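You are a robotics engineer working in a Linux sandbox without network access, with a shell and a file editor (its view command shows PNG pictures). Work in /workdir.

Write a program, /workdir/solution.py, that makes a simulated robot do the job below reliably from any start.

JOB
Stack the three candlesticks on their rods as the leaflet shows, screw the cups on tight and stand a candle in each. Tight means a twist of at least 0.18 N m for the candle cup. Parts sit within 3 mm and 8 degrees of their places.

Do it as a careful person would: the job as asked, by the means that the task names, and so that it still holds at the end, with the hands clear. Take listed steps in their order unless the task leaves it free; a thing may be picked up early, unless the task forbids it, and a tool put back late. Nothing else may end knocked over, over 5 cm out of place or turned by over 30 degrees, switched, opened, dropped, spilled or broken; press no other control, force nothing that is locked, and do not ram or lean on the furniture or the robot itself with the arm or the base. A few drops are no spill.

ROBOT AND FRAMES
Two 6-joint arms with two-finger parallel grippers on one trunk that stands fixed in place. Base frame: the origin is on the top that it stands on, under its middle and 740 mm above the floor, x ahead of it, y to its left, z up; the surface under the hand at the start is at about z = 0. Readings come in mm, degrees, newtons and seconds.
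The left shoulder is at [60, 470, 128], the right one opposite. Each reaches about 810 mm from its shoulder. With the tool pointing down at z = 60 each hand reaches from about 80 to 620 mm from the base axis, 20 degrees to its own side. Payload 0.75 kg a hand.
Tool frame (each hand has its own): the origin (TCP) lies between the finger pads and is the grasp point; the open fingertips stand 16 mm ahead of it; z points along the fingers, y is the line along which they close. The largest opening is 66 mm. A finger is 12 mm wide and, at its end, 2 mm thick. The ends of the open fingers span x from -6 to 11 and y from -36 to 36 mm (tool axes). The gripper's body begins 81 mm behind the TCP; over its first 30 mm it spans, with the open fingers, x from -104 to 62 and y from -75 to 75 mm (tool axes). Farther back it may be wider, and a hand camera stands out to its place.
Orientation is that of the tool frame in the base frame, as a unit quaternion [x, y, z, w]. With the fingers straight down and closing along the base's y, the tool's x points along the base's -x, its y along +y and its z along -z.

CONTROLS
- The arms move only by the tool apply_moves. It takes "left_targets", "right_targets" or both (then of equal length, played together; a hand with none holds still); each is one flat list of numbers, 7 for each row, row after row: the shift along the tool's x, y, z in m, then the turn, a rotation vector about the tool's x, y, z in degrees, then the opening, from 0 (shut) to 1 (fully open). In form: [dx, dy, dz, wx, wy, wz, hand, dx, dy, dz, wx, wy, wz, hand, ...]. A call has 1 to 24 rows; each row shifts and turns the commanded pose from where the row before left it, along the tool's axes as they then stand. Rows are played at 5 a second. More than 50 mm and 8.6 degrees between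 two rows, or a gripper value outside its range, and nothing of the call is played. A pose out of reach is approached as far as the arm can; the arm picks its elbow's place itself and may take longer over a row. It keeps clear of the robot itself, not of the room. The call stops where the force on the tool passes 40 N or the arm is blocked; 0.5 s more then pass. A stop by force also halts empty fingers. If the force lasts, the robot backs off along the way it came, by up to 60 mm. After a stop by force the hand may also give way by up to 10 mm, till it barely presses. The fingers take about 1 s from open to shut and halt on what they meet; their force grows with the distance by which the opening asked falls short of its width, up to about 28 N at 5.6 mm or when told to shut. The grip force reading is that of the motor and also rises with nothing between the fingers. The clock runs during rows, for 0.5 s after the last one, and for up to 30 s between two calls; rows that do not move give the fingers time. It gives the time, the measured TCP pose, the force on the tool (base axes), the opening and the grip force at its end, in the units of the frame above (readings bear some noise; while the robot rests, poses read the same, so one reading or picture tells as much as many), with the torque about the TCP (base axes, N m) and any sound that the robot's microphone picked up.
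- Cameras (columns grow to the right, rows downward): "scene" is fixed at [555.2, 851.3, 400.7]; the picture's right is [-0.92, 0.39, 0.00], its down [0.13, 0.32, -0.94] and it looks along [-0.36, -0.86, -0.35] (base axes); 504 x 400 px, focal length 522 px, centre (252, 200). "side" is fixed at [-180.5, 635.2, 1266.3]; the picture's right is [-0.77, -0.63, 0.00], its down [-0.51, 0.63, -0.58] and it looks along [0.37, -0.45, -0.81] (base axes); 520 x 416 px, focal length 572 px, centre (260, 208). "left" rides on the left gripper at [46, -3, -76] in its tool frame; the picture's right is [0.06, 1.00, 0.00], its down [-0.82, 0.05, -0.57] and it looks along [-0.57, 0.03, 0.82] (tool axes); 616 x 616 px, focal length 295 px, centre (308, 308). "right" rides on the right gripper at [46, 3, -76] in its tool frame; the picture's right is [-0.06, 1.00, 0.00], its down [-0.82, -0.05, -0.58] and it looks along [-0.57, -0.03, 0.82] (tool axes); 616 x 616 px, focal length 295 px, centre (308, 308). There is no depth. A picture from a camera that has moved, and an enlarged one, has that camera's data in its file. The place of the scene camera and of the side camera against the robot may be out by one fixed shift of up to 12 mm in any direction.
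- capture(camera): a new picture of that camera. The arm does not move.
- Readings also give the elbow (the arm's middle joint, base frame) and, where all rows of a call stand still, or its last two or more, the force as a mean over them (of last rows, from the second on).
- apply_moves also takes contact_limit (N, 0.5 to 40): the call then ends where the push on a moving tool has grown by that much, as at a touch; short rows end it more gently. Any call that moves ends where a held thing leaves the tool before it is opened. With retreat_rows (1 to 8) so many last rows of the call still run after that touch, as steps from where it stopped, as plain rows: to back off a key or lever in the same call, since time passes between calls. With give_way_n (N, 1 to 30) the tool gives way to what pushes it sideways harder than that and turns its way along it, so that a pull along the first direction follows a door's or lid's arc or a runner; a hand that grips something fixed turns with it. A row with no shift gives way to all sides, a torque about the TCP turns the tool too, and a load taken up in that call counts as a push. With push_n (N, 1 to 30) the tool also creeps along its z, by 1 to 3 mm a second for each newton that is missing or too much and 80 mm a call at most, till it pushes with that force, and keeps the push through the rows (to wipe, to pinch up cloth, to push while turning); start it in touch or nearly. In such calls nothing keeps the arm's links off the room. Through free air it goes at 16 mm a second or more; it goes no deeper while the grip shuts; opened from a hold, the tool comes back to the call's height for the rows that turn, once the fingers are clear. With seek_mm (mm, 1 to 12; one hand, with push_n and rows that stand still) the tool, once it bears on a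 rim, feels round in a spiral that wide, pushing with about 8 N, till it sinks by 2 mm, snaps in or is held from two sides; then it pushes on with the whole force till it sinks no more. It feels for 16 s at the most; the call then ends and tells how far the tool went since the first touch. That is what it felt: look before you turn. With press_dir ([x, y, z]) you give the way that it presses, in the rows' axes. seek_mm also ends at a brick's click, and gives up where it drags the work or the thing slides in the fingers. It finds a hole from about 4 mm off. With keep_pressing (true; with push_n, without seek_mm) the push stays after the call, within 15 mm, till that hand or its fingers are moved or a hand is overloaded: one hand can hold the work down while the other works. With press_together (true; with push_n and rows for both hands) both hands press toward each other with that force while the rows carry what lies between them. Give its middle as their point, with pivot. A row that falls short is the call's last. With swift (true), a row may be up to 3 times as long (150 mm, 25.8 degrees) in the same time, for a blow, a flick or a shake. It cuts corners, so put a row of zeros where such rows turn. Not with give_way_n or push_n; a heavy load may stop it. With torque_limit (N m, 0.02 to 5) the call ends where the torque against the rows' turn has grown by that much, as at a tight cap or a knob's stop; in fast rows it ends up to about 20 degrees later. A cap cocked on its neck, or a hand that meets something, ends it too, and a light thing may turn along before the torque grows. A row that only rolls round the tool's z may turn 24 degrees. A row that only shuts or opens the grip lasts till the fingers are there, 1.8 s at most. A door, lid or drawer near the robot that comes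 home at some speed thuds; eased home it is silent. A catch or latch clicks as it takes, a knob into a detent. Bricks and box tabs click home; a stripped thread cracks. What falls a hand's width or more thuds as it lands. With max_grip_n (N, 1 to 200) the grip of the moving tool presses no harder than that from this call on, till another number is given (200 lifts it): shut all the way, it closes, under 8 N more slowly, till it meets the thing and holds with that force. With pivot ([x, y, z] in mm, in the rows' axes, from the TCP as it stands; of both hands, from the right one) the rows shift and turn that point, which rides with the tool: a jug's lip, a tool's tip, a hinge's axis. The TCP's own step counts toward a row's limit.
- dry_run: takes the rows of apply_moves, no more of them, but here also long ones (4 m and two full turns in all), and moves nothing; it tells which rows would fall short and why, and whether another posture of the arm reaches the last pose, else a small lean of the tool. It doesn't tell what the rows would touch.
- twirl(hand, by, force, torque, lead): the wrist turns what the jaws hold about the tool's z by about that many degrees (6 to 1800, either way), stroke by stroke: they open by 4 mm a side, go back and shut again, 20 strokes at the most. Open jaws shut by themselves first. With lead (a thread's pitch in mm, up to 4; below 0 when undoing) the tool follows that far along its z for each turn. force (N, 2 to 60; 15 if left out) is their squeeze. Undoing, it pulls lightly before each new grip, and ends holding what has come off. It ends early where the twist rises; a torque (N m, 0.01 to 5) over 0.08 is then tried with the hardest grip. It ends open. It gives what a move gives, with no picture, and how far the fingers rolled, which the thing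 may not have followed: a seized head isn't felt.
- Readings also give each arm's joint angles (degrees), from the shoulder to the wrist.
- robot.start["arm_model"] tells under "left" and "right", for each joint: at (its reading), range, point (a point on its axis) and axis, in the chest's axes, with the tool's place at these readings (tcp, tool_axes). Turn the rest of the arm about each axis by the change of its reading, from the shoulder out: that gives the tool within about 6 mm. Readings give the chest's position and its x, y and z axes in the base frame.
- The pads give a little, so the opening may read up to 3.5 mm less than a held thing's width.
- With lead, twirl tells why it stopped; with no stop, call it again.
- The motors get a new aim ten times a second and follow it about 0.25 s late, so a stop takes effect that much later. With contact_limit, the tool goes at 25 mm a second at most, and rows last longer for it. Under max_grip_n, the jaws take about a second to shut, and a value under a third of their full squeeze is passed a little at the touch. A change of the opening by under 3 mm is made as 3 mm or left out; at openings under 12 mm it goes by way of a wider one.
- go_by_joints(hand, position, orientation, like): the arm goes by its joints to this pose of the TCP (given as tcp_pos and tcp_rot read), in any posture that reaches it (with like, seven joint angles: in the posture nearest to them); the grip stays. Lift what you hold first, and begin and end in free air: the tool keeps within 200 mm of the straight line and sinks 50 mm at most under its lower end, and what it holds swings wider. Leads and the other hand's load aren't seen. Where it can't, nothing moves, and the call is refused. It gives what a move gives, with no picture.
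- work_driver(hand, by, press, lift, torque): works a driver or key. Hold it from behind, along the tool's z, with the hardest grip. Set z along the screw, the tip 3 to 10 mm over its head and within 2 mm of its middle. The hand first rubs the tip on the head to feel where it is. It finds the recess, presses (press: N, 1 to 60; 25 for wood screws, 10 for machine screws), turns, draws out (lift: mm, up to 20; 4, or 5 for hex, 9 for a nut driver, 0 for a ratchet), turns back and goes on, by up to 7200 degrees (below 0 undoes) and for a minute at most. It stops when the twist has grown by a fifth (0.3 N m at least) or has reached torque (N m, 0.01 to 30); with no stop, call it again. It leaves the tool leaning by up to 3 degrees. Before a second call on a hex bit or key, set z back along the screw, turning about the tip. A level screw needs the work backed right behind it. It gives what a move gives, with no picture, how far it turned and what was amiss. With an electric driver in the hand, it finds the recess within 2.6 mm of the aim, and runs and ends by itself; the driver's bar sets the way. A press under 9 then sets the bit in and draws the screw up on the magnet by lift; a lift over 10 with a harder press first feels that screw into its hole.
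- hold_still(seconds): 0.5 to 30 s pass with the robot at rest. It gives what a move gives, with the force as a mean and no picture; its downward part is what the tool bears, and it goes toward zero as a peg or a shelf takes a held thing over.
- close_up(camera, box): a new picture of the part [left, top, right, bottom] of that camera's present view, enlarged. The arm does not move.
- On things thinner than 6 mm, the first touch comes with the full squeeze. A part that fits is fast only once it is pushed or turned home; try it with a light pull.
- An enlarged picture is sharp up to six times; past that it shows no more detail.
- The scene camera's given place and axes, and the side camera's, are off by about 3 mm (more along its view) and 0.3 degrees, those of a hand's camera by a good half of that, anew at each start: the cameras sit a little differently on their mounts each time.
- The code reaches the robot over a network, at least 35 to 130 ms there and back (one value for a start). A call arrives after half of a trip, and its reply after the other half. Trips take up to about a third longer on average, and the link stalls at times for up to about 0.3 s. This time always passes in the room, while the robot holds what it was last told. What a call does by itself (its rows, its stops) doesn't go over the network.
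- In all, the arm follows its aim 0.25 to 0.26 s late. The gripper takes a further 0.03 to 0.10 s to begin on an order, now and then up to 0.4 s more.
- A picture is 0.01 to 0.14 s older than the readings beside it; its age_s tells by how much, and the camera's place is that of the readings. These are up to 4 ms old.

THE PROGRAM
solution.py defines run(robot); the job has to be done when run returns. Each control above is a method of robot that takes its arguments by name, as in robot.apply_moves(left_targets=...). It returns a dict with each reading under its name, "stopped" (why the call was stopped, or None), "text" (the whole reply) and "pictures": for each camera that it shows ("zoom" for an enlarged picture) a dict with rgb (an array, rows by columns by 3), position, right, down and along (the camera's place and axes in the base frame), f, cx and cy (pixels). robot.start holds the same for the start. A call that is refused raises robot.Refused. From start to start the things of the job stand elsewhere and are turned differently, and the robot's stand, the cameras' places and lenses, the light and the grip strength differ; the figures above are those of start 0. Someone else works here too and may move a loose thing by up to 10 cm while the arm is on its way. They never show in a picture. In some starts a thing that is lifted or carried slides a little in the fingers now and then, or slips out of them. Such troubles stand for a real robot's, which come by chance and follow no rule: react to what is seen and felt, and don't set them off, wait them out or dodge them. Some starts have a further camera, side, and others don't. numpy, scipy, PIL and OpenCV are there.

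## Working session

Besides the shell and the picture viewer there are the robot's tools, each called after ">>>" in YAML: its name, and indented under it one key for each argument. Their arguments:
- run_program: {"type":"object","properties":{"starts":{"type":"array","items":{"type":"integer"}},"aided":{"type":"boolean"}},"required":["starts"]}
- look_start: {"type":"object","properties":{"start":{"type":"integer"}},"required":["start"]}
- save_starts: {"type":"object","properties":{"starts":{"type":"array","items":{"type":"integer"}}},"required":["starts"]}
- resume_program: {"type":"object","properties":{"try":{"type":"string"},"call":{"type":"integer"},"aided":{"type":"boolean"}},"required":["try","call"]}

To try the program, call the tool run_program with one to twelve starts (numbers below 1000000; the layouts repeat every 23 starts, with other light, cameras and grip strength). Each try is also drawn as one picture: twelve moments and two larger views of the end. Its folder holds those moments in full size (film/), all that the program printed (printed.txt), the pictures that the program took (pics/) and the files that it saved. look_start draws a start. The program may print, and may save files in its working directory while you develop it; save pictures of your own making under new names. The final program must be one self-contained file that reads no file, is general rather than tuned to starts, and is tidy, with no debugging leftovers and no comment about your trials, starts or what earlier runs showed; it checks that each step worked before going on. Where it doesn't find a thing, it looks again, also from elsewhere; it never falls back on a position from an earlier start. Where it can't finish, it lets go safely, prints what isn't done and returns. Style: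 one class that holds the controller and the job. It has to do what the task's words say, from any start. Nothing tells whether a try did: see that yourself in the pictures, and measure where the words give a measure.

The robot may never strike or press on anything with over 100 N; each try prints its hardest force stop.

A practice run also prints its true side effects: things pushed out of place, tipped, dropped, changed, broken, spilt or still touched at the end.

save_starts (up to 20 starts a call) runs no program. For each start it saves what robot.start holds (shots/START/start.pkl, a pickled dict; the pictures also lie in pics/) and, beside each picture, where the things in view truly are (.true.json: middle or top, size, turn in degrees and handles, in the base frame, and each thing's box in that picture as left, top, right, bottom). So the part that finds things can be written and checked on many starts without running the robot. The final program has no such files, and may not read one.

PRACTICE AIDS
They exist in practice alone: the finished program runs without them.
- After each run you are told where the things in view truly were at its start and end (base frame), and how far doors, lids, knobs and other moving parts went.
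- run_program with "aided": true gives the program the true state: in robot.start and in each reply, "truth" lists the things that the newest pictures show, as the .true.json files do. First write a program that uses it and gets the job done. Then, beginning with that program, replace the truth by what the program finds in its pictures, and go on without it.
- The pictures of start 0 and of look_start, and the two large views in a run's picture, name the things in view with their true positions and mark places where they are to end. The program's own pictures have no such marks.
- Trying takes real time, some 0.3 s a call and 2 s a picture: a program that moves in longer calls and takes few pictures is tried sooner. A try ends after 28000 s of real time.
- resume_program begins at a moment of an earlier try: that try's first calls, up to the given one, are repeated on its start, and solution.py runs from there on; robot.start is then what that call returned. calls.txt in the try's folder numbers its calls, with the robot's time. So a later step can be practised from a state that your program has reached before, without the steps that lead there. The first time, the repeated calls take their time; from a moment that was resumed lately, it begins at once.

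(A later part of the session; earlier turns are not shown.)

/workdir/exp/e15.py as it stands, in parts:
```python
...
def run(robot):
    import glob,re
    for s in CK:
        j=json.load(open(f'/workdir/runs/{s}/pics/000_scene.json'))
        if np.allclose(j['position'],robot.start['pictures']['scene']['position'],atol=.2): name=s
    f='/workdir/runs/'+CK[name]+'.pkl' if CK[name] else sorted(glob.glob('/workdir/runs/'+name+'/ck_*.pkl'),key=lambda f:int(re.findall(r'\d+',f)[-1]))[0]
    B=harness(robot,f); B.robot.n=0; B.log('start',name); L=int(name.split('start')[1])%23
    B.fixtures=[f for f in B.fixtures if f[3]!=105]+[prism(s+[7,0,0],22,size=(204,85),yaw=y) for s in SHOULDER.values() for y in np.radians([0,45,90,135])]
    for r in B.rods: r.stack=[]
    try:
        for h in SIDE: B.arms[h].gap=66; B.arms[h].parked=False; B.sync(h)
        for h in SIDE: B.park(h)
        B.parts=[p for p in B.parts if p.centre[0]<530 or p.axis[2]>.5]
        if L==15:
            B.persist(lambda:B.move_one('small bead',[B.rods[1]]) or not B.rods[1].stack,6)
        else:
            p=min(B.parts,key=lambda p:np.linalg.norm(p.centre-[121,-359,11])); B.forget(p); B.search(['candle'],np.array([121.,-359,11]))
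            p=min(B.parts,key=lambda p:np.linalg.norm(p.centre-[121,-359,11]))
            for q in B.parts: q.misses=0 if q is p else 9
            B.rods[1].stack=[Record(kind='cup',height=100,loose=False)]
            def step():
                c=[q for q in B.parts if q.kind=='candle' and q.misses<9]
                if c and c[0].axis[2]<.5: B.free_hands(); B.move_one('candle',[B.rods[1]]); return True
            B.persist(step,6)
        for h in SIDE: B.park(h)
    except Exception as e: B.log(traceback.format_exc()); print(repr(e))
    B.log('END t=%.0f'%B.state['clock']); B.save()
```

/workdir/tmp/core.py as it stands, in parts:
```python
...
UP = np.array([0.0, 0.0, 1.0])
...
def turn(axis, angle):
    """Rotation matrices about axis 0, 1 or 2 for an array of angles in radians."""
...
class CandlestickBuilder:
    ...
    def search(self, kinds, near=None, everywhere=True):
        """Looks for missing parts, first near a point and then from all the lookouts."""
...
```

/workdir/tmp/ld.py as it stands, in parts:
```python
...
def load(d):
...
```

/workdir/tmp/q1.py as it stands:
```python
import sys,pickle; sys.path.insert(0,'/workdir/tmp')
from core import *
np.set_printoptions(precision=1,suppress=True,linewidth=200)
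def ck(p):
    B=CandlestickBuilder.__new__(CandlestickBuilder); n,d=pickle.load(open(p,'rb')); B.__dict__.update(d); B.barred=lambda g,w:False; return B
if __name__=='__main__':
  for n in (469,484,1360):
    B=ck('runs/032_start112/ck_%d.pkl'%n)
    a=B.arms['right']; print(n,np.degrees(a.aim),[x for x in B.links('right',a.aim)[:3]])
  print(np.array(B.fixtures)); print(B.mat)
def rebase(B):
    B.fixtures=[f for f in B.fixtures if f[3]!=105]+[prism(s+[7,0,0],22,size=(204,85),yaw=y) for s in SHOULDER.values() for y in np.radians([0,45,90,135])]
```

View /workdir/tmp/m.png

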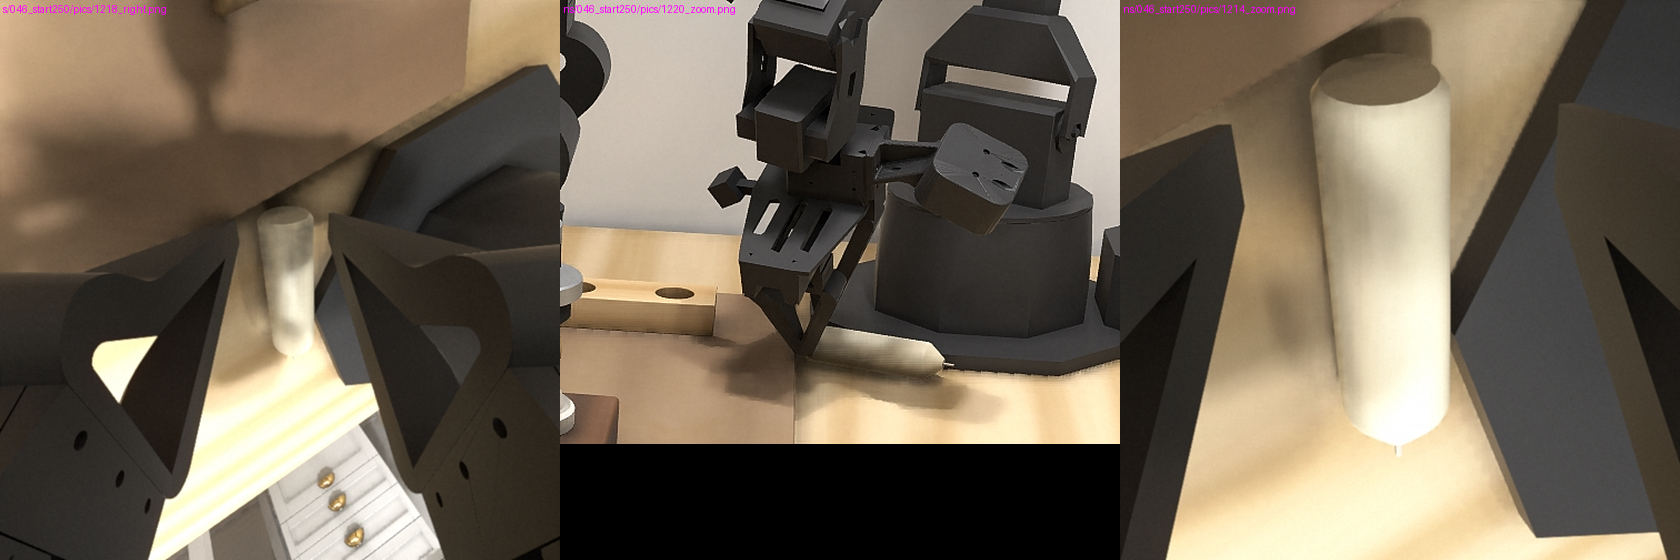

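```bash
cd /workdir; cat src/30_vision.py
```

```text
    # ---- Pictures ------------------------------------------------------------------------

    def view_of(self, hand, picture):
        """A picture of a hand camera, with the joint readings at which it was taken."""
        return self.register(Record(hand=hand, q=self.joints(hand), rgb=picture["rgb"], f=picture["f"],
                                    middle=np.array([picture["cx"], picture["cy"]])))

    def capture(self, hand):
        return self.view_of(hand, self.robot.capture(camera=hand)["pictures"][hand])

    def enlarge(self, hand, centre, reach):
        """An enlarged picture of all within `reach` of a point; None if that is out of view."""
        lens = self.view_of(hand, self.arms[hand].lens)
        size = lens.rgb.shape[0]
        middle = self.project(lens, centre)
        if self.depth(lens, centre) < 40 or middle.min() < 0 or middle.max() > size:
            return None
        rim = self.project(lens, centre + reach * ring(12) @ frame(centre - lens.eye).T)
        side = int(np.clip(np.ptp(rim, axis=0).max(), size / 6 + 1, size))
        corner = np.clip((rim.min(0) + rim.max(0) - side) / 2, 0, size - side).astype(int)
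        reply = self.robot.close_up(camera=hand, box=[*corner.tolist(), *(corner + side).tolist()])
        return self.view_of(hand, reply["pictures"]["zoom"])

    def register(self, view):
        """Gives the view its camera's true place, as far as the calibration knows it."""
        arm = self.arms[view.hand]
        view.tcp, view.tool = self.pose(view.hand, view.q)
        view.eye = view.tcp + view.tool @ (arm.eye + arm.eye_shift)
        view.axes = arm.gaze @ view.tool.T
        return view

    @staticmethod
    def project(view, points):
        seen = (points - view.eye) @ view.axes.T
        return seen[..., :2] / np.maximum(seen[..., 2:], 1e-3) * view.f + view.middle

    @staticmethod
    def ray(view, pixel):
        return np.append((pixel - view.middle) / view.f, 1) @ view.axes

    @staticmethod
    def depth(view, points):
        return (points - view.eye) @ view.axes[2]

    def cut_out(self, view, centre, reach, grain):
        """The picture within `reach` of a point, with pixels no finer than `grain` mm."""
        corners = self.project(view, centre + reach * cone(UP, 180, 40))
        size = np.array(view.rgb.shape[1::-1])
        low = np.clip(corners.min(0) - 4, 0, size - 16).astype(int)
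        high = np.clip(corners.max(0) + 4, low + 16, size).astype(int)
        rgb = view.rgb[low[1]:high[1], low[0]:high[0]]
        scale = min(1.0, max(self.depth(view, centre) / view.f / grain, 0.1))
        rgb = cv2.resize(rgb, None, fx=scale, fy=scale, interpolation=cv2.INTER_AREA)
        return Record(**{**vars(view), "rgb": rgb, "f": view.f * scale,
                         "middle": (view.middle - low) * scale})

    def tint(self, view):
        """Brightness, warmth and redness of each pixel against the mat."""
        r, g, b = cv2.split(np.log(cv2.blur(view.rgb.astype(np.float32), (3, 3)) + 8))
        tint = np.dstack([(r + g + b) / 3, r - b, r - g - 0.45 * (r - b)])
        return tint - self.arms[view.hand].mat_colour.astype(np.float32)

    @staticmethod
    def likeness(tint, kind):
        dark, bright, warm, warm_spread, red, red_spread = COLOUR[kind]
        off = ((tint[..., 1] - warm) / warm_spread) ** 2 + ((tint[..., 2] - red) / red_spread) ** 2
        return np.exp(-off / 2) * ((tint[..., 0] > dark) & (tint[..., 0] < bright))

    def flatten(self, view, image, height, farthest=520):
        """An image laid onto the plan view at some height, and the cells that it covers."""
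        points = np.dstack([self.cells, np.full(PLAN_SHAPE, height)])
        pixels = (self.project(view, points) - 0.5).astype(np.float32)
        free = cv2.remap(np.uint8(~self.arms[view.hand].fingers), pixels, None, cv2.INTER_NEAREST)
        covered = (free > 0) & (np.linalg.norm(points - view.eye, axis=-1) < farthest)
        return cv2.remap(image.astype(np.float32), pixels, None, cv2.INTER_LINEAR), covered

    # ---- Fitting a part's outline to a picture -------------------------------------------

    def outline(self, view, kind, centre, axis, gap=2.0):
        """A part's outline: offsets from its centre, pixels and their normals."""
        sight = view.eye - centre
        axes = frame(axis, sight)
        distance = 1.25 ** round(np.log(np.linalg.norm(sight)) / np.log(1.25))
        points, tangents, length = contour(kind, 3 * round(angle_between(sight, axis) / 3), distance)
        taken = np.searchsorted(length, np.arange(gap / 2, length[-1], gap))
        points, tangents = points[taken] @ axes.T, tangents[taken] @ axes.T
        pixels = self.project(view, centre + points)
        ahead = unit(self.project(view, centre + points + tangents * 0.1) - pixels)
        return points, pixels, ahead[:, ::-1] * [1, -1]

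    @staticmethod
    def edges(view, blur):
        """Edge strength times the cosine and the sine of twice the edge's direction."""
        light = cv2.GaussianBlur(np.log(view.rgb.astype(np.float32) + 25), (0, 0), blur)
        gx, gy = cv2.Scharr(light, -1, 1, 0) / 32, cv2.Scharr(light, -1, 0, 1) / 32
        cosine, sine = (gx * gx - gy * gy).mean(2), (2 * gx * gy).mean(2)
        power = np.hypot(cosine, sine) + 1e-12
        around = cv2.blur(np.sqrt(power), (7, 7))
        ridge = np.maximum(np.sqrt(power) - 0.8 * around, 0)
        weight = ridge / (ridge + max(0.006, np.median(around)) + 0.5 * around) / power
        return cosine * weight, sine * weight

    def soft_edges(self, view):
        return [np.pad(cv2.GaussianBlur(m, (0, 0), 1), MARGIN) for m in self.edges(view, 0.8)]

    @staticmethod
    def doubled(normals):
        x, y = np.moveaxis(normals, -1, 0)
        return x * x - y * y, 2 * x * y

    def sweep(self, edges, pixels, normals, reach):
        """The best score of an outline shifted by up to `reach` pixels, and that shift."""
        at = np.floor(pixels).astype(int) - reach + MARGIN
        inside = ((at >= 0) & (at < np.array(edges[0].shape[::-1]) - 2 * reach)).all(1)
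        size = (2 * reach + 1,) * 2
        scores = sum(np.tensordot(weight[inside].astype(np.float32),
                                  sliding_window_view(m, size)[at[inside, 1], at[inside, 0]], 1)
                     for m, weight in zip(edges, self.doubled(normals)))
        row, column = np.unravel_index(scores.argmax(), size)
        return scores[row, column] / len(pixels), np.array([column, row]) - reach

    def refine(self, view, edges, kind, centre, axis, spreads, upright=False):
        """Moves and turns an outline onto the edges."""
        size, half = np.linalg.norm(SECTION[kind], axis=1).max(), 30
        for spread in spreads:
            points, pixels, normals = self.outline(view, kind, centre, axis)
            scale = spread * view.f / self.depth(view, centre)
            step = max(0.35, scale / 10)
            across = pixels[:, None] + normals[:, None] * np.arange(-half, half + 1)[:, None] * step
            across = (across - 0.5).astype(np.float32)
            profiles = sum(cv2.remap(m, across, None, cv2.INTER_LINEAR) * weight[:, None]
                           for m, weight in zip(edges, self.doubled(normals)))
            sight = centre - view.eye
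            shifts = np.array([*frame(sight).T[:2], sight / RADIUS[kind]])
            tilts = frame(axis).T[:2] / size * (not upright)
            moves = [*shifts, cross(tilts[0], points), cross(tilts[1], points)]
            slopes = np.array([((self.project(view, centre + points + m * 0.01) - pixels)
                                * normals).sum(1) for m in moves]) * 100 / step
            values, vectors = np.linalg.eigh(slopes @ slopes.T / len(points))
            whiten = (vectors / np.sqrt(values + values.max() * 0.03)).T
            rows, best = np.arange(len(points)), np.zeros(5)

            def score(trials, table):
                whole, rest = np.divmod(np.clip(trials @ slopes + half, 0, 2 * half - 1e-3), 1)
                whole = whole.astype(int)
                return table[rows, whole] * (1 - rest) + table[rows, whole + 1] * rest

            for width in np.geomspace(scale / step * 0.35, 0.15, 8):
                trials = best + self.random.normal(size=(100, 5)) @ whiten * width
                table = gaussian_filter1d(profiles, max(width * 1.2, 0.7), axis=1)
                best = trials[np.argsort(-score(trials, table).mean(1))[:10]].mean(0)
            centre = centre + best[:3] @ shifts
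            axis = unit(axis + cross(best[3:] @ tilts, axis))
        scores, ends = score(best, profiles), abs(points @ axis) > 0.8 * HALF[kind]
        return Record(kind=kind, centre=centre, axis=axis, score=scores.mean(),
                      evidence=(scores - 0.15).sum(), ends=scores @ ends / max(ends.sum(), 1))

    def bore_axis(self, view, edges, kind, centre, near):
        """A bead's axis, near one of those given, that puts its bore's mouth best onto the edges."""
        axes = cone(view.eye - centre, 90, 3)
        axes = axes[abs(axes @ np.transpose(near)).max(1) > 0.94, None]
        first = unit(cross(axes, np.array([1, 0.01, 0.02])))
        outward = first * ring(24)[:, :1] + cross(axes, first) * ring(24)[:, 1:2]
        mouth = centre + axes * (HALF[kind] - 0.5) + outward * 4.8
        pixels = self.project(view, mouth)
        ahead = unit(self.project(view, mouth + cross(axes, outward) * 0.1) - pixels)
        at = (pixels + MARGIN - 0.5).astype(np.float32)
        scores = sum(cv2.remap(m, at, None, cv2.INTER_LINEAR) * weight
                     for m, weight in zip(edges, self.doubled(ahead)))
        return axes[scores.sum(1).argmin(), 0]

    def match(self, view, kind, guess, axes, reach, scales, upright=False):
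        """The pose near a guess, and about one of the axes, whose outline fits the picture best."""
        extent = np.linalg.norm(SECTION[kind], axis=1).max() * 1.15 + reach
        coarse = self.cut_out(view, guess, extent, 0.3 if kind == "rod" else 0.7)
        edges, depth = self.soft_edges(coarse), self.depth(view, guess)
        reach = min(int(reach * coarse.f / depth) + 1, MARGIN - 10)
        trials = []
        for scale, axis in product(scales, axes):
            centre = view.eye + (guess - view.eye) * scale
            _, pixels, normals = self.outline(coarse, kind, centre, axis, 3.5)
            score, shift = self.sweep(edges, pixels, normals, reach)
            ray = self.ray(coarse, self.project(coarse, centre) + shift)
            trials.append((score * np.sqrt(len(pixels)), view.eye + ray * depth * scale, axis))
        trials.sort(key=lambda trial: -trial[0])
        if kind in BEADS:
            trials.insert(0, (*trials[0][:2], self.bore_axis(coarse, edges, kind, trials[0][1], axes)))
        fine = self.cut_out(view, trials[0][1], extent, 0.08 if kind == "rod" else 0.15)
        edges = self.edges(fine, 1.0 if depth / fine.f < 0.5 else 0.8)
        first = 0.6 if kind == "rod" else 1.2
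        fit = max((self.refine(fine, edges, kind, *trial[1:], (first,), upright)
                   for trial in trials[:5]), key=lambda fit: fit.evidence)
        fit = self.refine(fine, edges, kind, fit.centre, fit.axis, (first * 0.7, first * 0.35), upright)
        fit.colour = self.colour_match(coarse, kind, fit.centre, fit.axis)
        return fit

    def locate(self, view, kind, guess, axes, reach, scales=(0.95, 1, 1.05), upright=False):
        """Fits a part's pose to a picture; a candle that may lie either way round is tried both ways."""
        fit = self.match(view, kind, guess, axes, reach, scales, upright)
        if kind == "candle" and abs(fit.axis[2]) < 0.5 and (axes @ fit.axis).min() < -0.8:
            level = unit(fit.axis * [1, 1, 0])
            fits = [self.match(view, kind, fit.centre, [level * side], 16, (0.93, 0.965, 1, 1.035, 1.07))
                    for side in (1, -1)]
            fit = max([fit, *fits], key=lambda fit: fit.score + fit.ends)
            fit.score = min(fit.score, 2 * fit.ends - 0.3 + 40 / view.f)  # A pale strip has no ends.
        if kind in REVERSIBLE and fit.axis[2] < 0:
            fit.axis = -fit.axis
        fit.view, fit.seen = view, view.axes @ (fit.centre - view.eye)
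        fit.seen_axis = view.axes @ fit.axis
        return fit

    def inspect(self, hand, kind, guess, axes, reach, least=0.19, colour=0.0, **options):
        """Takes an enlarged picture of a part and fits its pose; None if it is not there."""
        view = self.enlarge(hand, guess, np.linalg.norm(SECTION[kind], axis=1).max() + reach)
        fit = view and self.locate(view, kind, guess, axes, reach, **options)
        return fit if fit and fit.score > least and fit.colour >= colour else None

    def colour_match(self, view, kind, centre, axis):
        """How well the colours within an outline suit the kind of part, from 0 to 1."""
        mask = np.zeros(view.rgb.shape[:2], np.uint8)
        pixels = self.outline(view, kind, centre, axis, 4.0)[1]
        cv2.fillConvexPoly(mask, cv2.convexHull(np.clip(pixels, -999, 1999).astype(np.int32)), 1)
        if kind not in COLOUR or not mask.any():
            return 1.0
        return float(self.likeness(self.tint(view)[mask > 0], kind).mean())

    # ---- Finding parts in a wide picture -------------------------------------------------

    def patches(self, view, likeness, radius, height):
        """Places where a patch of about that radius stands out in a likeness map."""
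        plan, covered = self.flatten(view, likeness, height)
        plan = plan * covered
        inner, outer = (round(radius * k / PLAN_CELL) | 1 for k in (1.5, 3.6))
        contrast = cv2.blur(plan, (inner, inner)) - cv2.blur(plan, (outer, outer))
        contrast = cv2.GaussianBlur(contrast, (0, 0), 1.5)
        peaks = (contrast > 0.17) & (contrast == cv2.dilate(contrast, np.ones((outer, outer))))
        return [np.append(cell, height) for cell in self.cells[peaks & covered]]

    def round_shapes(self, view, height):
        """Places where the edges show a ball of a large bead's size."""
        edges, found = self.soft_edges(view), []
        covered = self.flatten(view, view.rgb[..., 0], height)[1]
        near = cv2.dilate(np.uint8(covered), np.ones((21, 21)))[::24, ::24] > 0
        for cell in self.cells[::24, ::24][near]:
            centre = np.append(cell, height)
            depth = max(self.depth(view, centre), 60)
            outline = self.outline(view, "ball", centre, view.eye - centre, 3.0)
            score, shift = self.sweep(edges, *outline[1:], min(int(36 * view.f / depth), 60))
            ray = self.ray(view, self.project(view, centre) + shift)
            point = view.eye + ray * (height - view.eye[2]) / min(ray[2], -0.1)
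            if score > 0.11 and all(np.linalg.norm(point - other) > 10 for other in found):
                found.append(point)
        return found

    @staticmethod
    def postures(kind):
        """The axes about which a loose part of this kind can rest."""
        if kind == "candle":
            return np.vstack([cone(UP, 30, 8), ring(45)])
        if kind in BEADS:
            return cone(UP, 90, 25)
        axes = [cone(UP, 30, 13)]
        if kind not in REVERSIBLE:
            axes.append(-UP)
        if kind in ("cup", "spool"):
            axes.append(ring(18) if kind == "cup" else ring(9, 180))
        return np.vstack(axes)

    def guesses(self, view, kind, tint, level):
        """Where a part may rest at about a level: a centre, the axes to try and how far to search."""
        likeness, axes = self.likeness(tint, kind), self.postures(kind)
        if kind == "candle":
            return ([(tip - UP * 34, axes[axes[:, 2] > 0.5], 22)
                     for tip in self.patches(view, likeness, 10, level + 72)]
                    + [(middle, axes[axes[:, 2] < 0.5], 32)
                       for middle in self.patches(view, likeness, 16, level + 4)])
        if kind == "large bead":
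            smooth = cv2.blur(likeness, (15, 15))
            pixels = [(p, np.clip(self.project(view, p), 0, len(smooth) - 1).astype(int))
                      for p in self.round_shapes(view, level + 13)]
            return [(p, axes, 6) for p, (column, row) in pixels if smooth[row, column] > 0.35]
        places = self.patches(view, likeness, RADIUS[kind], level - 2 + HALF[kind])
        return [(place, axes, 10) for place in places]

    def in_sight(self, view, fit):
        """The share of a part's outline that is in the picture and clear of the fingers."""
        fingers = self.arms[view.hand].fingers
        pixels = self.outline(view, fit.kind, fit.centre, fit.axis, 4.0)[1]
        inside = ((pixels > 0) & (pixels < fingers.shape[::-1])).all(1)
        column, row = pixels[inside].astype(int).T
        return (~fingers[row, column]).sum() / len(pixels)

    @staticmethod
    def distinct(fits):
        """Of the fits that lie on one line of sight, the best."""
        kept = []
        for fit in sorted(fits, key=lambda fit: -fit.evidence * fit.colour ** 0.5):
            if all(np.linalg.norm(cross(unit(fit.seen), other.seen)) > 16 for other in kept):
                kept.append(fit)
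        return kept

    def spot(self, view, kinds, wanted=lambda point: True, levels=(MAT_TOP,)):
        """The parts of these kinds in the wide picture just taken, each confirmed enlarged."""
        tint, rough, sure = self.tint(view), [], []
        for kind, level in product(kinds, levels):
            for guess, axes, reach in self.guesses(view, kind, tint, level):
                if 70 < guess[0] < 600 and abs(guess[1]) < 650 and wanted(guess):
                    fit = self.locate(view, kind, guess, axes, reach, (0.95, 1.03))
                    if (fit.score > 0.235 and fit.colour > 0.2 and self.in_sight(view, fit) > 0.8
                            and np.linalg.norm(fit.seen) < 480):
                        rough.append(fit)
        for fit in self.distinct(rough):
            close = self.enlarge(view.hand, fit.centre, HALF[fit.kind] + RADIUS[fit.kind] + 8)
            if close is None:
                continue
            rivals = [other for other in rough if other.evidence > 0.6 * fit.evidence
                      and np.linalg.norm(cross(unit(fit.seen), other.seen)) < 16]
            for rival in {other.kind: other for other in rivals + [fit]}.values():
                axes = np.vstack([rival.axis, self.postures(rival.kind)])
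                sure.append(self.locate(close, rival.kind, rival.centre, axes, 8, (0.97, 1.02)))
            close.rgb = None
        return self.distinct([fit for fit in sure if fit.score > 0.22 and fit.colour > 0.2])
```

```bash
cd /workdir; cat src/40_survey.py src/45_map.py src/55_find.py
```

```text
    # ---- Calibration ---------------------------------------------------------------------

    def calibrate_camera(self, hand, views):
        """Finds the open fingers in the pictures, and from them where the camera sits."""
        arm, view = self.arms[hand], views[0]
        stack = np.sort([np.log(v.rgb[..., 0] + 8.0) for v in views], 0)
        backlit = np.exp(stack[len(views) // 2:].mean(0)).astype(np.float32)
        rays, levels = [], []
        for side in (-1, 1):
            corner = view.tcp + view.tool @ (FINGER_CORNER + [0, side * FULL_GAP / 2, 0])
            left, top = self.project(view, corner).astype(int) - 30
            patch = cv2.resize(backlit[top:top + 60, left:left + 60], None, fx=4, fy=4,
                               interpolation=cv2.INTER_CUBIC)
            levels.append(np.percentile(patch, [8, 60]).mean())
            rows, columns = np.nonzero(patch < levels[-1])
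            ahead = -rows - 0.8 * side * columns
            tip = ahead > ahead.max() - 2
            pixel = (np.array([columns[tip].mean(), rows[tip].mean()]) + 0.5) / 4 + [left, top]
            rays.append(self.ray(view, pixel) @ view.tool)
        lengths = np.linalg.lstsq(np.array([-rays[0], rays[1]]).T, [0, FULL_GAP, 0], rcond=None)[0]
        shift = FINGER_CORNER - arm.eye - lengths @ rays / 2
        if np.linalg.norm(shift) < 9:
            arm.eye_shift = shift
        dark = np.uint8(backlit < np.mean(levels))
        dark[:200] = 0
        dark = cv2.morphologyEx(dark, cv2.MORPH_CLOSE, np.ones((61, 61)))
        arm.fingers = cv2.dilate(dark, np.ones((7, 7))) > 0
        middle = (abs(self.cells[..., 0] - 345) < 135) & (abs(self.cells[..., 1] + 40) < 340)
        flats = [self.flatten(v, self.tint(v), MAT_TOP) for v in views]
        arm.mat_colour += np.median(np.vstack([tint[seen & middle] for tint, seen in flats]), 0)

    @staticmethod
    def resting_height(kind, axis):
        """The height of a part's centre over its lowest point."""
        r, z = SECTION[kind].T
        return (r * np.hypot(axis[0], axis[1]) - z * axis[2]).max()

    def expected_height(self, thing):
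        """The height at which the centre of an upright thing should be."""
        if thing.kind == "rod":
            return min(ROD_TIPS, key=lambda tip: abs(tip - thing.centre[2]))
        return HALF[thing.kind] + (self.floor(thing.centre) if self.rods else MAT_TOP)

    def update(self, sighting):
        """Brings a sighting up to date with the calibration."""
        view = self.register(sighting.view)
        sighting.centre = view.eye + sighting.seen @ view.axes
        sighting.axis = sighting.seen_axis @ view.axes

    @staticmethod
    def weight(sighting):
        return sighting.score ** 2 * 400 / np.linalg.norm(sighting.seen)

    def group(self, sightings, radius):
        """Gathers sightings of the same part, the best supported part first."""
        def same(a, b):
            offset = a.centre - b.centre
            return a.kind == b.kind and np.linalg.norm(offset * [1, 1, 0.5]) < radius

        weights = np.array([self.weight(s) for s in sightings])
        linked = np.array([[same(a, b) for b in sightings] for a in sightings])
        left, groups = np.ones(len(sightings), bool), []
        while left.any():
            support = (linked & left) @ weights * left
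            members = linked[support.argmax()] & left
            left &= ~members
            seen = [sightings[i] for i in np.nonzero(members)[0]]
            agreed = [sum(self.weight(b) for b in seen if abs(a.axis @ b.axis) > 0.99) for a in seen]
            best = seen[int(np.argmax(agreed + weights[members]))]
            axes = [s.axis * np.sign(s.axis @ best.axis) * self.weight(s)
                    for s in seen if abs(s.axis @ best.axis) > 0.99]
            groups.append(Record(
                kind=best.kind, sightings=seen, support=support.max(), axis=unit(sum(axes)),
                centre=np.average([s.centre for s in seen], 0, weights[members])))
        return groups

    def adjust(self, groups, rounds=6):
        """Fits both arms' errors so that all sightings of each part agree."""
        sightings = [s for g in groups for s in g.sightings]
        owner = np.array([i for i, g in enumerate(groups) for _ in g.sightings])
        seen = np.array([s.seen for s in sightings])
        distance = np.linalg.norm(seen, axis=1)
        across = np.array([frame(v).T for v in seen])
        sure = np.array([min(s.score / 0.35, 1) ** 2 for s in sightings])
        size = np.array([RADIUS[s.kind] for s in sightings])
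        lateral = 0.25 + distance / 700
        radial = lateral * (1 + distance / size / 4)
        scale = sure[:, None] / np.c_[lateral, lateral, radial]
        flat = np.array([g.axis[2] > 0.99 for g in groups])
        rest = np.array([self.expected_height(g) for g in groups])
        prior = np.radians([[1.0, 2, 2.5, 2.5, 2.5, 2.5], [0.6] * 6, [0.6] * 6, [0.6] * 6])
        prior[3, 3:] = 5.0
        prior = np.tile(prior.ravel(), 2)
        picks = {hand: np.array([s.view.hand == hand for s in sightings]) for hand in SIDE}
        q = np.array([s.view.q for s in sightings])

        def residuals(x):
            centres, local = x[48:].reshape(-1, 3), np.zeros_like(seen)
            for errors, (hand, pick) in zip((x[:48] * prior).reshape(2, 4, 6), picks.items()):
                arm = self.arms[hand]
                position, rotation = self.pose(hand, q[pick], errors)
                offset = np.einsum("nij,ni->nj", rotation, centres[owner[pick]] - position)
                local[pick] = (offset - arm.eye - arm.eye_shift) @ arm.gaze.T
            misfit = np.einsum("nij,nj->ni", across, local - seen) * scale
            return np.r_[misfit.ravel(), (centres[:, 2] - rest)[flat] / 0.5, x[:48]]

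        x = np.r_[np.ravel([arm.errors for arm in self.arms.values()]) / prior,
                  np.ravel([g.centre for g in groups])]
        for tolerance in np.geomspace(12, 1.5, rounds):
            now = residuals(x)
            slopes = np.array([residuals(x + step) - now for step in np.eye(len(x)) * 1e-3]).T * 1e3
            trust = 1 / (1 + (now / tolerance) ** 2)
            trust[-48:] = 1
            weighted = slopes.T * trust
            x -= np.linalg.solve(weighted @ slopes + np.eye(len(x)) * 1e-5, weighted @ now)
        for arm, errors in zip(self.arms.values(), (x[:48] * prior).reshape(2, 4, 6)):
            arm.errors = errors
        for group, centre in zip(groups, x[48:].reshape(-1, 3)):
            group.centre = centre
        for sighting in sightings:
            self.update(sighting)

    def calibrate_arms(self, sightings):
        """Calibrates both arms on the sightings, and gives the parts that these show."""
        for radius in (40, 20, 10):
            groups = [g for g in self.group(sightings, radius) if len(g.sightings) > 1]
            self.adjust(groups)
            for sighting in sightings:
                self.update(sighting)
        return self.group(sightings, 12)

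    # ---- The map of the table ------------------------------------------------------------

    def mosaic(self, views, height):
        """Brightness, warmth and redness in plan view, as most of the views see them."""
        stack = np.full((len(views), *PLAN_SHAPE, 3), np.inf, np.float32)
        for layer, view in zip(stack, views):
            tint, seen = self.flatten(self.register(view), self.tint(view), height)
            layer[seen] = tint[seen]
        stack.sort(0)
        count = np.isfinite(stack).sum(0)
        median = np.take_along_axis(stack, count[None] // 2, 0)[0]
        return np.moveaxis(np.where(count > 0, median, np.nan), -1, 0)

    @staticmethod
    def rectangle(likeness, size, top, span=90):
        """The prism of that size whose rim stands out best in a plan view, and by how much."""
        likeness = np.nan_to_num(np.clip(likeness, -1, 1)).astype(np.float32)
        inner = np.round(np.array(size) / PLAN_CELL).astype(int)
        boxes = np.array([inner - 10, inner, inner + 10])
        areas = np.diff(boxes.prod(1))

        def best_at(yaw):
            warp = cv2.getRotationMatrix2D((PLAN_SHAPE[1] / 2, PLAN_SHAPE[0] / 2), yaw, 1)
            warp[:, 2] += 320 - np.array(PLAN_SHAPE[::-1]) / 2
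            turned = cv2.warpAffine(likeness, warp, (640, 640))
            core, inside, whole = (cv2.boxFilter(turned, -1, box, normalize=False) for box in boxes)
            contrast = (inside - core) / areas[0] - (whole - inside) / areas[1]
            _, score, _, cell = cv2.minMaxLoc(contrast)
            cell = cv2.invertAffineTransform(warp) @ np.append(cell - (1 - inner % 2) / 2, 1)
            return score / 2, yaw, cell * PLAN_CELL + PLAN_CORNER

        rough = max(map(best_at, np.arange(-span, span, 3.0) - 90), key=lambda fit: fit[0])[1]
        score, yaw, centre = max(map(best_at, rough + np.arange(-2, 2.1, 0.4)), key=lambda fit: fit[0])
        return prism(centre, top, size=size, yaw=np.radians(yaw)), score

    def map_plank(self, views):
        """Finds the plank, and from it about where the rods are."""
        _, warm, red = self.mosaic(views, PLANK_TOP)
        likeness = np.minimum((red - 0.028) / 0.015, (warm + 0.15) / 0.03)
        plank, score = self.rectangle(likeness, PLANK_SIZE, PLANK_TOP)
        if score < 0.4:
            return False
        along = turn(2, plank[6])[:, 0]
        if not self.rods:
            self.rods = [Record(stack=[]) for _ in ROD_TIPS]
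        elif along @ (self.rods[2].tip - self.rods[0].tip) < 0:
            along = -along
        for i, rod in enumerate(self.rods):
            rod.tip = np.append(plank[:2], ROD_TIPS[i]) + along * (i - 1) * ROD_SPACING
        self.plank = plank
        return True

    def map_table(self, views):
        """Finds the mat, the rack, the leaflet and whatever else stands behind the mat."""
        bright, warm, red = self.mosaic(views, MAT_TOP / 2)
        brown = np.minimum((red + 0.022) / 0.012, (warm + 0.17) / 0.03)
        self.mat = self.rectangle(brown, MAT_SIZE, MAT_TOP, 30)[0]
        away = turn(2, self.mat[6])[:2, 1]
        behind = (self.cells - self.mat[:2]) @ away - MAT_SIZE[1] / 2
        paper = np.where((behind > -30) & (behind < 130), (-0.2 - warm) / 0.04, 0)
        paper = cv2.morphologyEx(np.nan_to_num(paper), cv2.MORPH_CLOSE, np.ones((1, 17)))
        foot = self.rectangle(paper, (LEAFLET_WIDTH, 60), 0, 30)[0]
        leaflet = prism(foot[:2] + turn(2, foot[6])[:2, 1] * 120, LEAFLET_TOP, 0,
                        (LEAFLET_WIDTH, 300), foot[6], LEAFLET_SLOPE)
        odd = (behind > 50) & ((warm < -0.22) | (bright < -0.3) | (red > 0.04))
        odd = cv2.morphologyEx(np.uint8(odd), cv2.MORPH_OPEN, np.ones((11, 11)))[::8, ::8] > 0
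        others = [prism(cell, 220, 18) for cell in self.cells[::8, ::8][odd]
                  if distances(np.append(cell, 0), leaflet)[0] > 40]
        bright, warm, red = self.mosaic(views, RACK_TOP)
        pale = np.minimum.reduce([(-0.02 - red) / 0.012, (bright - 0.08) / 0.08, (warm + 0.1) / 0.03])
        rack = self.rectangle(pale, RACK_SIZE, RACK_TOP)[0]
        bases = [prism(shoulder, top, radius) for shoulder in SHOULDER.values()
                 for top, radius in ((85, 68), (165, 55))]
        bases += [prism(shoulder + [7, 0, 0], 22, size=(204, 85), yaw=yaw)
                  for shoulder in SHOULDER.values() for yaw in np.radians([0, 45, 90, 135])]
        post = [prism((0, 0), 50, 60), prism((0, 0), 900, 32)]
        wall = prism(self.mat[:2] + turn(2, self.mat[6])[:2, 0] * (MAT_SIZE[0] / 2 + WALL_GAP + 200),
                     2000, size=(400, 2000), yaw=self.mat[6])
        self.fixtures = [leaflet, rack, wall, *others, *bases, *post]

    def floor(self, point):
        """The height of the mat or the table under a point."""
        return MAT_TOP if distances(point * [1, 1, 0], self.mat)[0] < 0 else 0.0

    def bulk(self, part):
        """A loose part as an obstacle."""
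        top = part.centre[2] + self.resting_height(part.kind, -part.axis)
        lean = np.hypot(*part.axis[:2])
        length = max(2 * HALF[part.kind] * lean - RADIUS[part.kind], 0)
        return prism(part.centre, top + 6 * (part.kind == "candle") * part.axis[2], RADIUS[part.kind],
                     (length, 0), np.arctan2(part.axis[1], part.axis[0]))

    @staticmethod
    def plank_under(tips):
        along = tips[2] - tips[0]
        return prism(tips[1], PLANK_TOP, size=PLANK_SIZE, yaw=np.arctan2(along[1], along[0]))

    def move_rod(self, rod, point):
        rod.tip = np.append(point[:2], rod.tip[2])
        self.plank = self.plank_under([rod.tip for rod in self.rods])

    def obstacles(self, *spared):
        """All that stands on the table, the plank first, but for the spared parts and rods."""
        prisms = [self.plank.copy(), *self.fixtures]
        prisms += [self.bulk(part) for part in self.parts if not any(part is s for s in spared)]
        for rod in self.rods:
            if any(rod is s for s in spared):
                prisms[0][2] -= 16
                continue
            prisms.append(prism(rod.tip, rod.tip[2], 4))
            prisms += [self.bulk(Record(kind=part.kind, centre=self.on_axis(rod, part.height), axis=UP))
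                       for part in rod.stack]
        return np.array(prisms)

    @staticmethod
    def on_axis(rod, height):
        return np.append(rod.tip[:2], height)

    @staticmethod
    def stack_top(rod):
        return max((part.height + HALF[part.kind] for part in rod.stack), default=PLANK_TOP)

    def plausible(self, part):
        """Whether a part that was seen rests on something, and is none that is already known."""
        lowest = part.centre[2] - self.resting_height(part.kind, part.axis)
        supports = np.array([self.plank, self.fixtures[1]])
        below = distances(part.centre * [1, 1, 0], supports) < 10
        return (-7 < lowest < supports[below, 2].max(initial=MAT_TOP) + 7
                and distances(part.centre, self.obstacles()[1:]).min() > 6)

    # ---- Finding things ------------------------------------------------------------------

    def vantages(self, point, height, hands=SIDE):
        """Postures that show a point from close by, each next one from a new side."""
        options = []
        for hand, tilt in product(hands, (0, 20, 35)):
            load = self.hold("disc", tilt)
            ways = self.ways(hand, load, point + UP * height, UP, 0, self.obstacles())
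            options += [way for way in ways if way.cost < 9]
        chosen = []
        for way in options:
            way.eye = way.position + way.rotation @ self.arms[way.hand].eye
        while options and len(chosen) < 3:
            chosen.append(min(options, key=lambda way: way.cost + sum(
                20 * np.exp(-np.linalg.norm(way.eye - other.eye) / 35) for other in chosen)))
        return chosen

    def sight_rod(self, hand, rod, reach):
        fit = self.inspect(hand, "rod", rod.tip, [UP], reach, 0.25, upright=True, scales=(1,))
        return fit if fit and abs(fit.centre[2] - rod.tip[2]) < 12 else None

    def measure_rods(self):
        """Sights the rods' tips from several sides, and calibrates the arms on them too."""
        groups = [Record(kind="rod", centre=rod.tip, axis=UP, sightings=[]) for rod in self.rods]
        for hand, (rod, group) in product(SIDE, zip(self.rods, groups)):
            for way in self.vantages(rod.tip, 45, [hand]):
                self.travel(hand, way.q)
                group.sightings += filter(None, [self.sight_rod(hand, rod, 9)])
        groups = [group for group in groups if len(group.sightings) > 1]
        self.adjust(self.groups + groups)
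        for rod, group in product(self.rods, groups):
            if np.linalg.norm(group.centre - rod.tip) < 20:
                self.move_rod(rod, group.centre)
        self.rods_known = len(groups) == len(self.rods)

    def adopt(self, sighting):
        """Takes a part that was seen into the list of loose parts."""
        part = Record(kind=sighting.kind, misses=0)
        self.note(part, sighting)
        self.parts.append(part)
        return part

    def note(self, part, sighting):
        """Takes over a part's pose, as upright or as lying level if it nearly is."""
        part.centre, part.axis = sighting.centre.copy(), sighting.axis
        if part.axis[2] > np.cos(np.radians(4)):
            part.axis = UP
        elif abs(part.axis[2]) < np.sin(np.radians(3)):
            part.axis = unit(part.axis * [1, 1, 0])
        part.centre[2] = max(part.centre[2], self.resting_height(part.kind, part.axis) - 2)

    def forget(self, part):
        self.parts = [other for other in self.parts if other is not part]

    def missing(self, kind):
        """How many parts of a kind are unaccounted for; one that keeps failing may be a false one."""
        known = [part for part in self.parts if part.misses < 2]
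        known += [part for rod in self.rods for part in rod.stack]
        return COUNT[kind] - sum(part.kind == kind for part in known)

    def survey(self):
        """Looks the table over, calibrates the arms and finds the parts and the rods."""
        views, sightings, self.parts, self.groups = [], [], [], []
        for hand in SIDE:
            self.sync(hand)
            self.park(hand)
        for hand in SIDE:
            first = []
            for lookout in LOOKOUTS[-1::-3]:
                self.travel(hand, self.lookout(hand, *lookout))
                first.append(self.capture(hand))
            self.calibrate_camera(hand, first)
            for lookout in LOOKOUTS:
                self.travel(hand, self.lookout(hand, *lookout))
                views.append(self.capture(hand))
                sightings += self.spot(views[-1], COUNT)
        groups = self.calibrate_arms(sightings)
        self.map_table(views)
        if not self.map_plank(views):
            self.find_rods()
        for group in groups:
            if group.support > 0.25 and self.missing(group.kind) > 0 and self.plausible(group):
                self.groups.append(group)
                self.adopt(group)
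        self.measure_rods()
        for part, group in zip(self.parts, self.groups):
            self.note(part, group)
        for group in groups:
            if self.missing(group.kind) > 0 and self.plausible(group):
                self.search([group.kind], group.centre, everywhere=False)
        self.search(COUNT)

    def fresh_lookouts(self):
        """Postures near the lookouts, a new choice each time, that keep clear of everything."""
        for hand, lookout in product(SIDE, LOOKOUTS):
            shifted = lookout + self.random.uniform(-1, 1, 5) * [25, 25, 0, 25, 0] - [0, 0, 25, 0, 0]
            goal = self.lookout(hand, *shifted)
            for _ in range(5):
                if self.clearance(hand, goal[None], FULL_GAP, self.obstacles())[0][0] > 25:
                    yield hand, goal
                    break
                goal = self.raised(hand, goal, 30)

    def look_from(self, hand, goal):
        self.arms[hand].gap = FULL_GAP
        self.travel(hand, goal)
        return self.capture(hand)

    def search(self, kinds, near=None, everywhere=True):
        """Looks for missing parts, first near a point and then from all the lookouts."""
        postures = [(way.hand, way.q) for height in (120, 190) if near is not None
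                    for way in self.vantages(near * [1, 1, 0], height)[:2 + everywhere]]
        for hand, goal in chain(postures, self.fresh_lookouts() if everywhere else []):
            kinds = [kind for kind in kinds if self.missing(kind) > 0]
            if not kinds:
                return
            prisms = self.obstacles()

            def unexplained(point):
                on_plank = distances(point * [1, 1, 0], self.plank)[0] < 5
                return distances(point, prisms).min() > 0 and (on_plank or not 45 < point[2] < 70)

            for fit in self.spot(self.look_from(hand, goal), kinds, unexplained, (MAT_TOP, PLANK_TOP)):
                if fit.score > 0.28 and self.missing(fit.kind) > 0 and self.plausible(fit):
                    self.adopt(fit)

    def sight_rods(self):
        """Looks at the top of each rod that has no candle on it; tells whether all were seen."""
        for rod in self.rods:
            if rod.stack and rod.stack[-1].kind == "candle":
                continue
            for way in self.vantages(self.on_axis(rod, max(self.stack_top(rod), rod.tip[2])), 60):
                self.travel(way.hand, way.q)
                if self.find_top(way.hand, rod) is not None:
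                    break
            else:
                return False
        return True

    def find_rods(self):
        """Finds the rods anew, and if they are not near their old places, the plank first."""
        if not self.rods or not self.sight_rods():
            views = [self.look_from(hand, goal) for hand, goal in self.fresh_lookouts()]
            if not self.map_plank(views) or not self.sight_rods():
                raise RuntimeError("the plank with its rods was not found")
        self.rods_known = True
```

```bash
cd /workdir; export OMP_NUM_THREADS=1; cat > tmp/leaf.py <<'E'
import sys,glob,json,re; sys.path.insert(0,'/workdir/tmp')
from q1 import *
runs={}
for d in sorted(glob.glob('runs/0[2-4]*_start*')):
    cks=sorted(glob.glob(d+'/ck_*.pkl'),key=lambda f:int(re.findall(r'\d+',f)[-1]))
    wide=[f for f in glob.glob(d+'/pics/*.json') if re.search('(left|right).json',f)]
    if cks and len(wide)>25: runs[int(d.split('start')[1])%23]=(d,cks[0],wide)
print(sorted(runs))
out=[]
for L in sorted(runs):
    d,c,wide=runs[L]; B=ck(c); lf=B.fixtures[0]
    ax=turn(2,lf[6]); foot=np.append(lf[:2],0)-ax[:,1]*150
    up=ax[:,1]*.5+UP*.866
    cor=np.array([foot+ax[:,0]*a+up*b for a,b in((-230,320),(230,320),(230,-10),(-230,-10))])
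    best=None
    for f in wide:
        j=json.load(open(f)); A=np.array([j['right'],j['down'],j['along']])
        g=np.array([foot+ax[:,0]*a+up*b for a in np.linspace(-200,200,7) for b in np.linspace(10,280,5)])
        s=(g-j['position'])@A.T
        if (s[:,2]<20).any(): continue
        px=s[:,:2]/s[:,2:]*j['f']+[j['cx'],j['cy']]
        ins=((px[:,0]>0)&(px[:,0]<616)&(px[:,1]>0)&(px[:,1]<330)).mean()
        s=(cor-j['position'])@A.T; p4=s[:,:2]/s[:,2:]*j['f']+[j['cx'],j['cy']]
        if best is None or ins>best[0]: best=ins,f,p4
    im=cv2.imread(best[1][:-5]+'.png'); H=cv2.getPerspectiveTransform(np.float32(best[2]),np.float32([[0,0],[460,0],[460,330],[0,330]]))
    im=cv2.warpPerspective(im,H,(460,330),flags=cv2.INTER_CUBIC); cv2.putText(im,'L%d'%L,(4,20),0,.7,(255,0,255),2); out.append(im)
while len(out)%4: out.append(out[0]*0)
cv2.imwrite('tmp/m.png',np.vstack([np.hstack(out[i:i+4]) for i in range(0,len(out),4)]))
E
python3 tmp/leaf.py; ls shots/3/pics; python3 -c "
import json;j=json.load(open('shots/3/pics/000_scene.true.json'));print(str(j)[:900])"
```

```text
[0, 1, 2, 3, 4, 5, 6, 7, 8, 9, 10, 11, 12, 13, 14, 15, 16, 17, 18, 19, 20, 21, 22]
000_left.json
000_left.png
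000_left.true.json
000_right.json
000_right.png
000_right.true.json
000_scene.json
000_scene.png
000_scene.true.json
000_side.json
000_side.png
000_side.true.json
{'time_s': 0.0, 'things': [{'name': 'candlestick plank', 'centre': [348.0, -96.0, 97.0], 'size': [300.0, 90.0, 176.0], 'yaw': 179.0, 'tilt': 0, 'foot_top_z': [9.0, 185.0], 'box': [148, 144, 273, 225]}, {'name': 'bell foot', 'centre': [269.0, -501.0, 21.0], 'size': [54.0, 51.0, 24.0], 'yaw': 79.0, 'tilt': 0, 'foot_top_z': [9.0, 33.0], 'box': [198, 151, 215, 158]}, {'name': 'large bead', 'centre': [315.0, -185.0, 25.0], 'size': [38.0, 36.0, 32.0], 'yaw': -76.0, 'tilt': 0, 'foot_top_z': [9.0, 41.0], 'box': [208, 185, 222, 194]}, {'name': 'turned disc', 'centre': [163.0, -297.0, 13.0], 'size': [44.0, 42.0, 12.0], 'yaw': -57.0, 'tilt': 22, 'foot_top_z': [-4.0, 29.0], 'box': [251, 171, 265, 181]}, {'name': 'drip plate', 'centre': [442.0, -257.0, 14.0], 'size': [54.0, 51.0, 10.0], 'yaw': -24.0, 'tilt': 0, 'foot_top_z': [9.0, 19.0], 'box': [154, 186, 174, 196]}, {'name': 'dinner candle', 'centre
```

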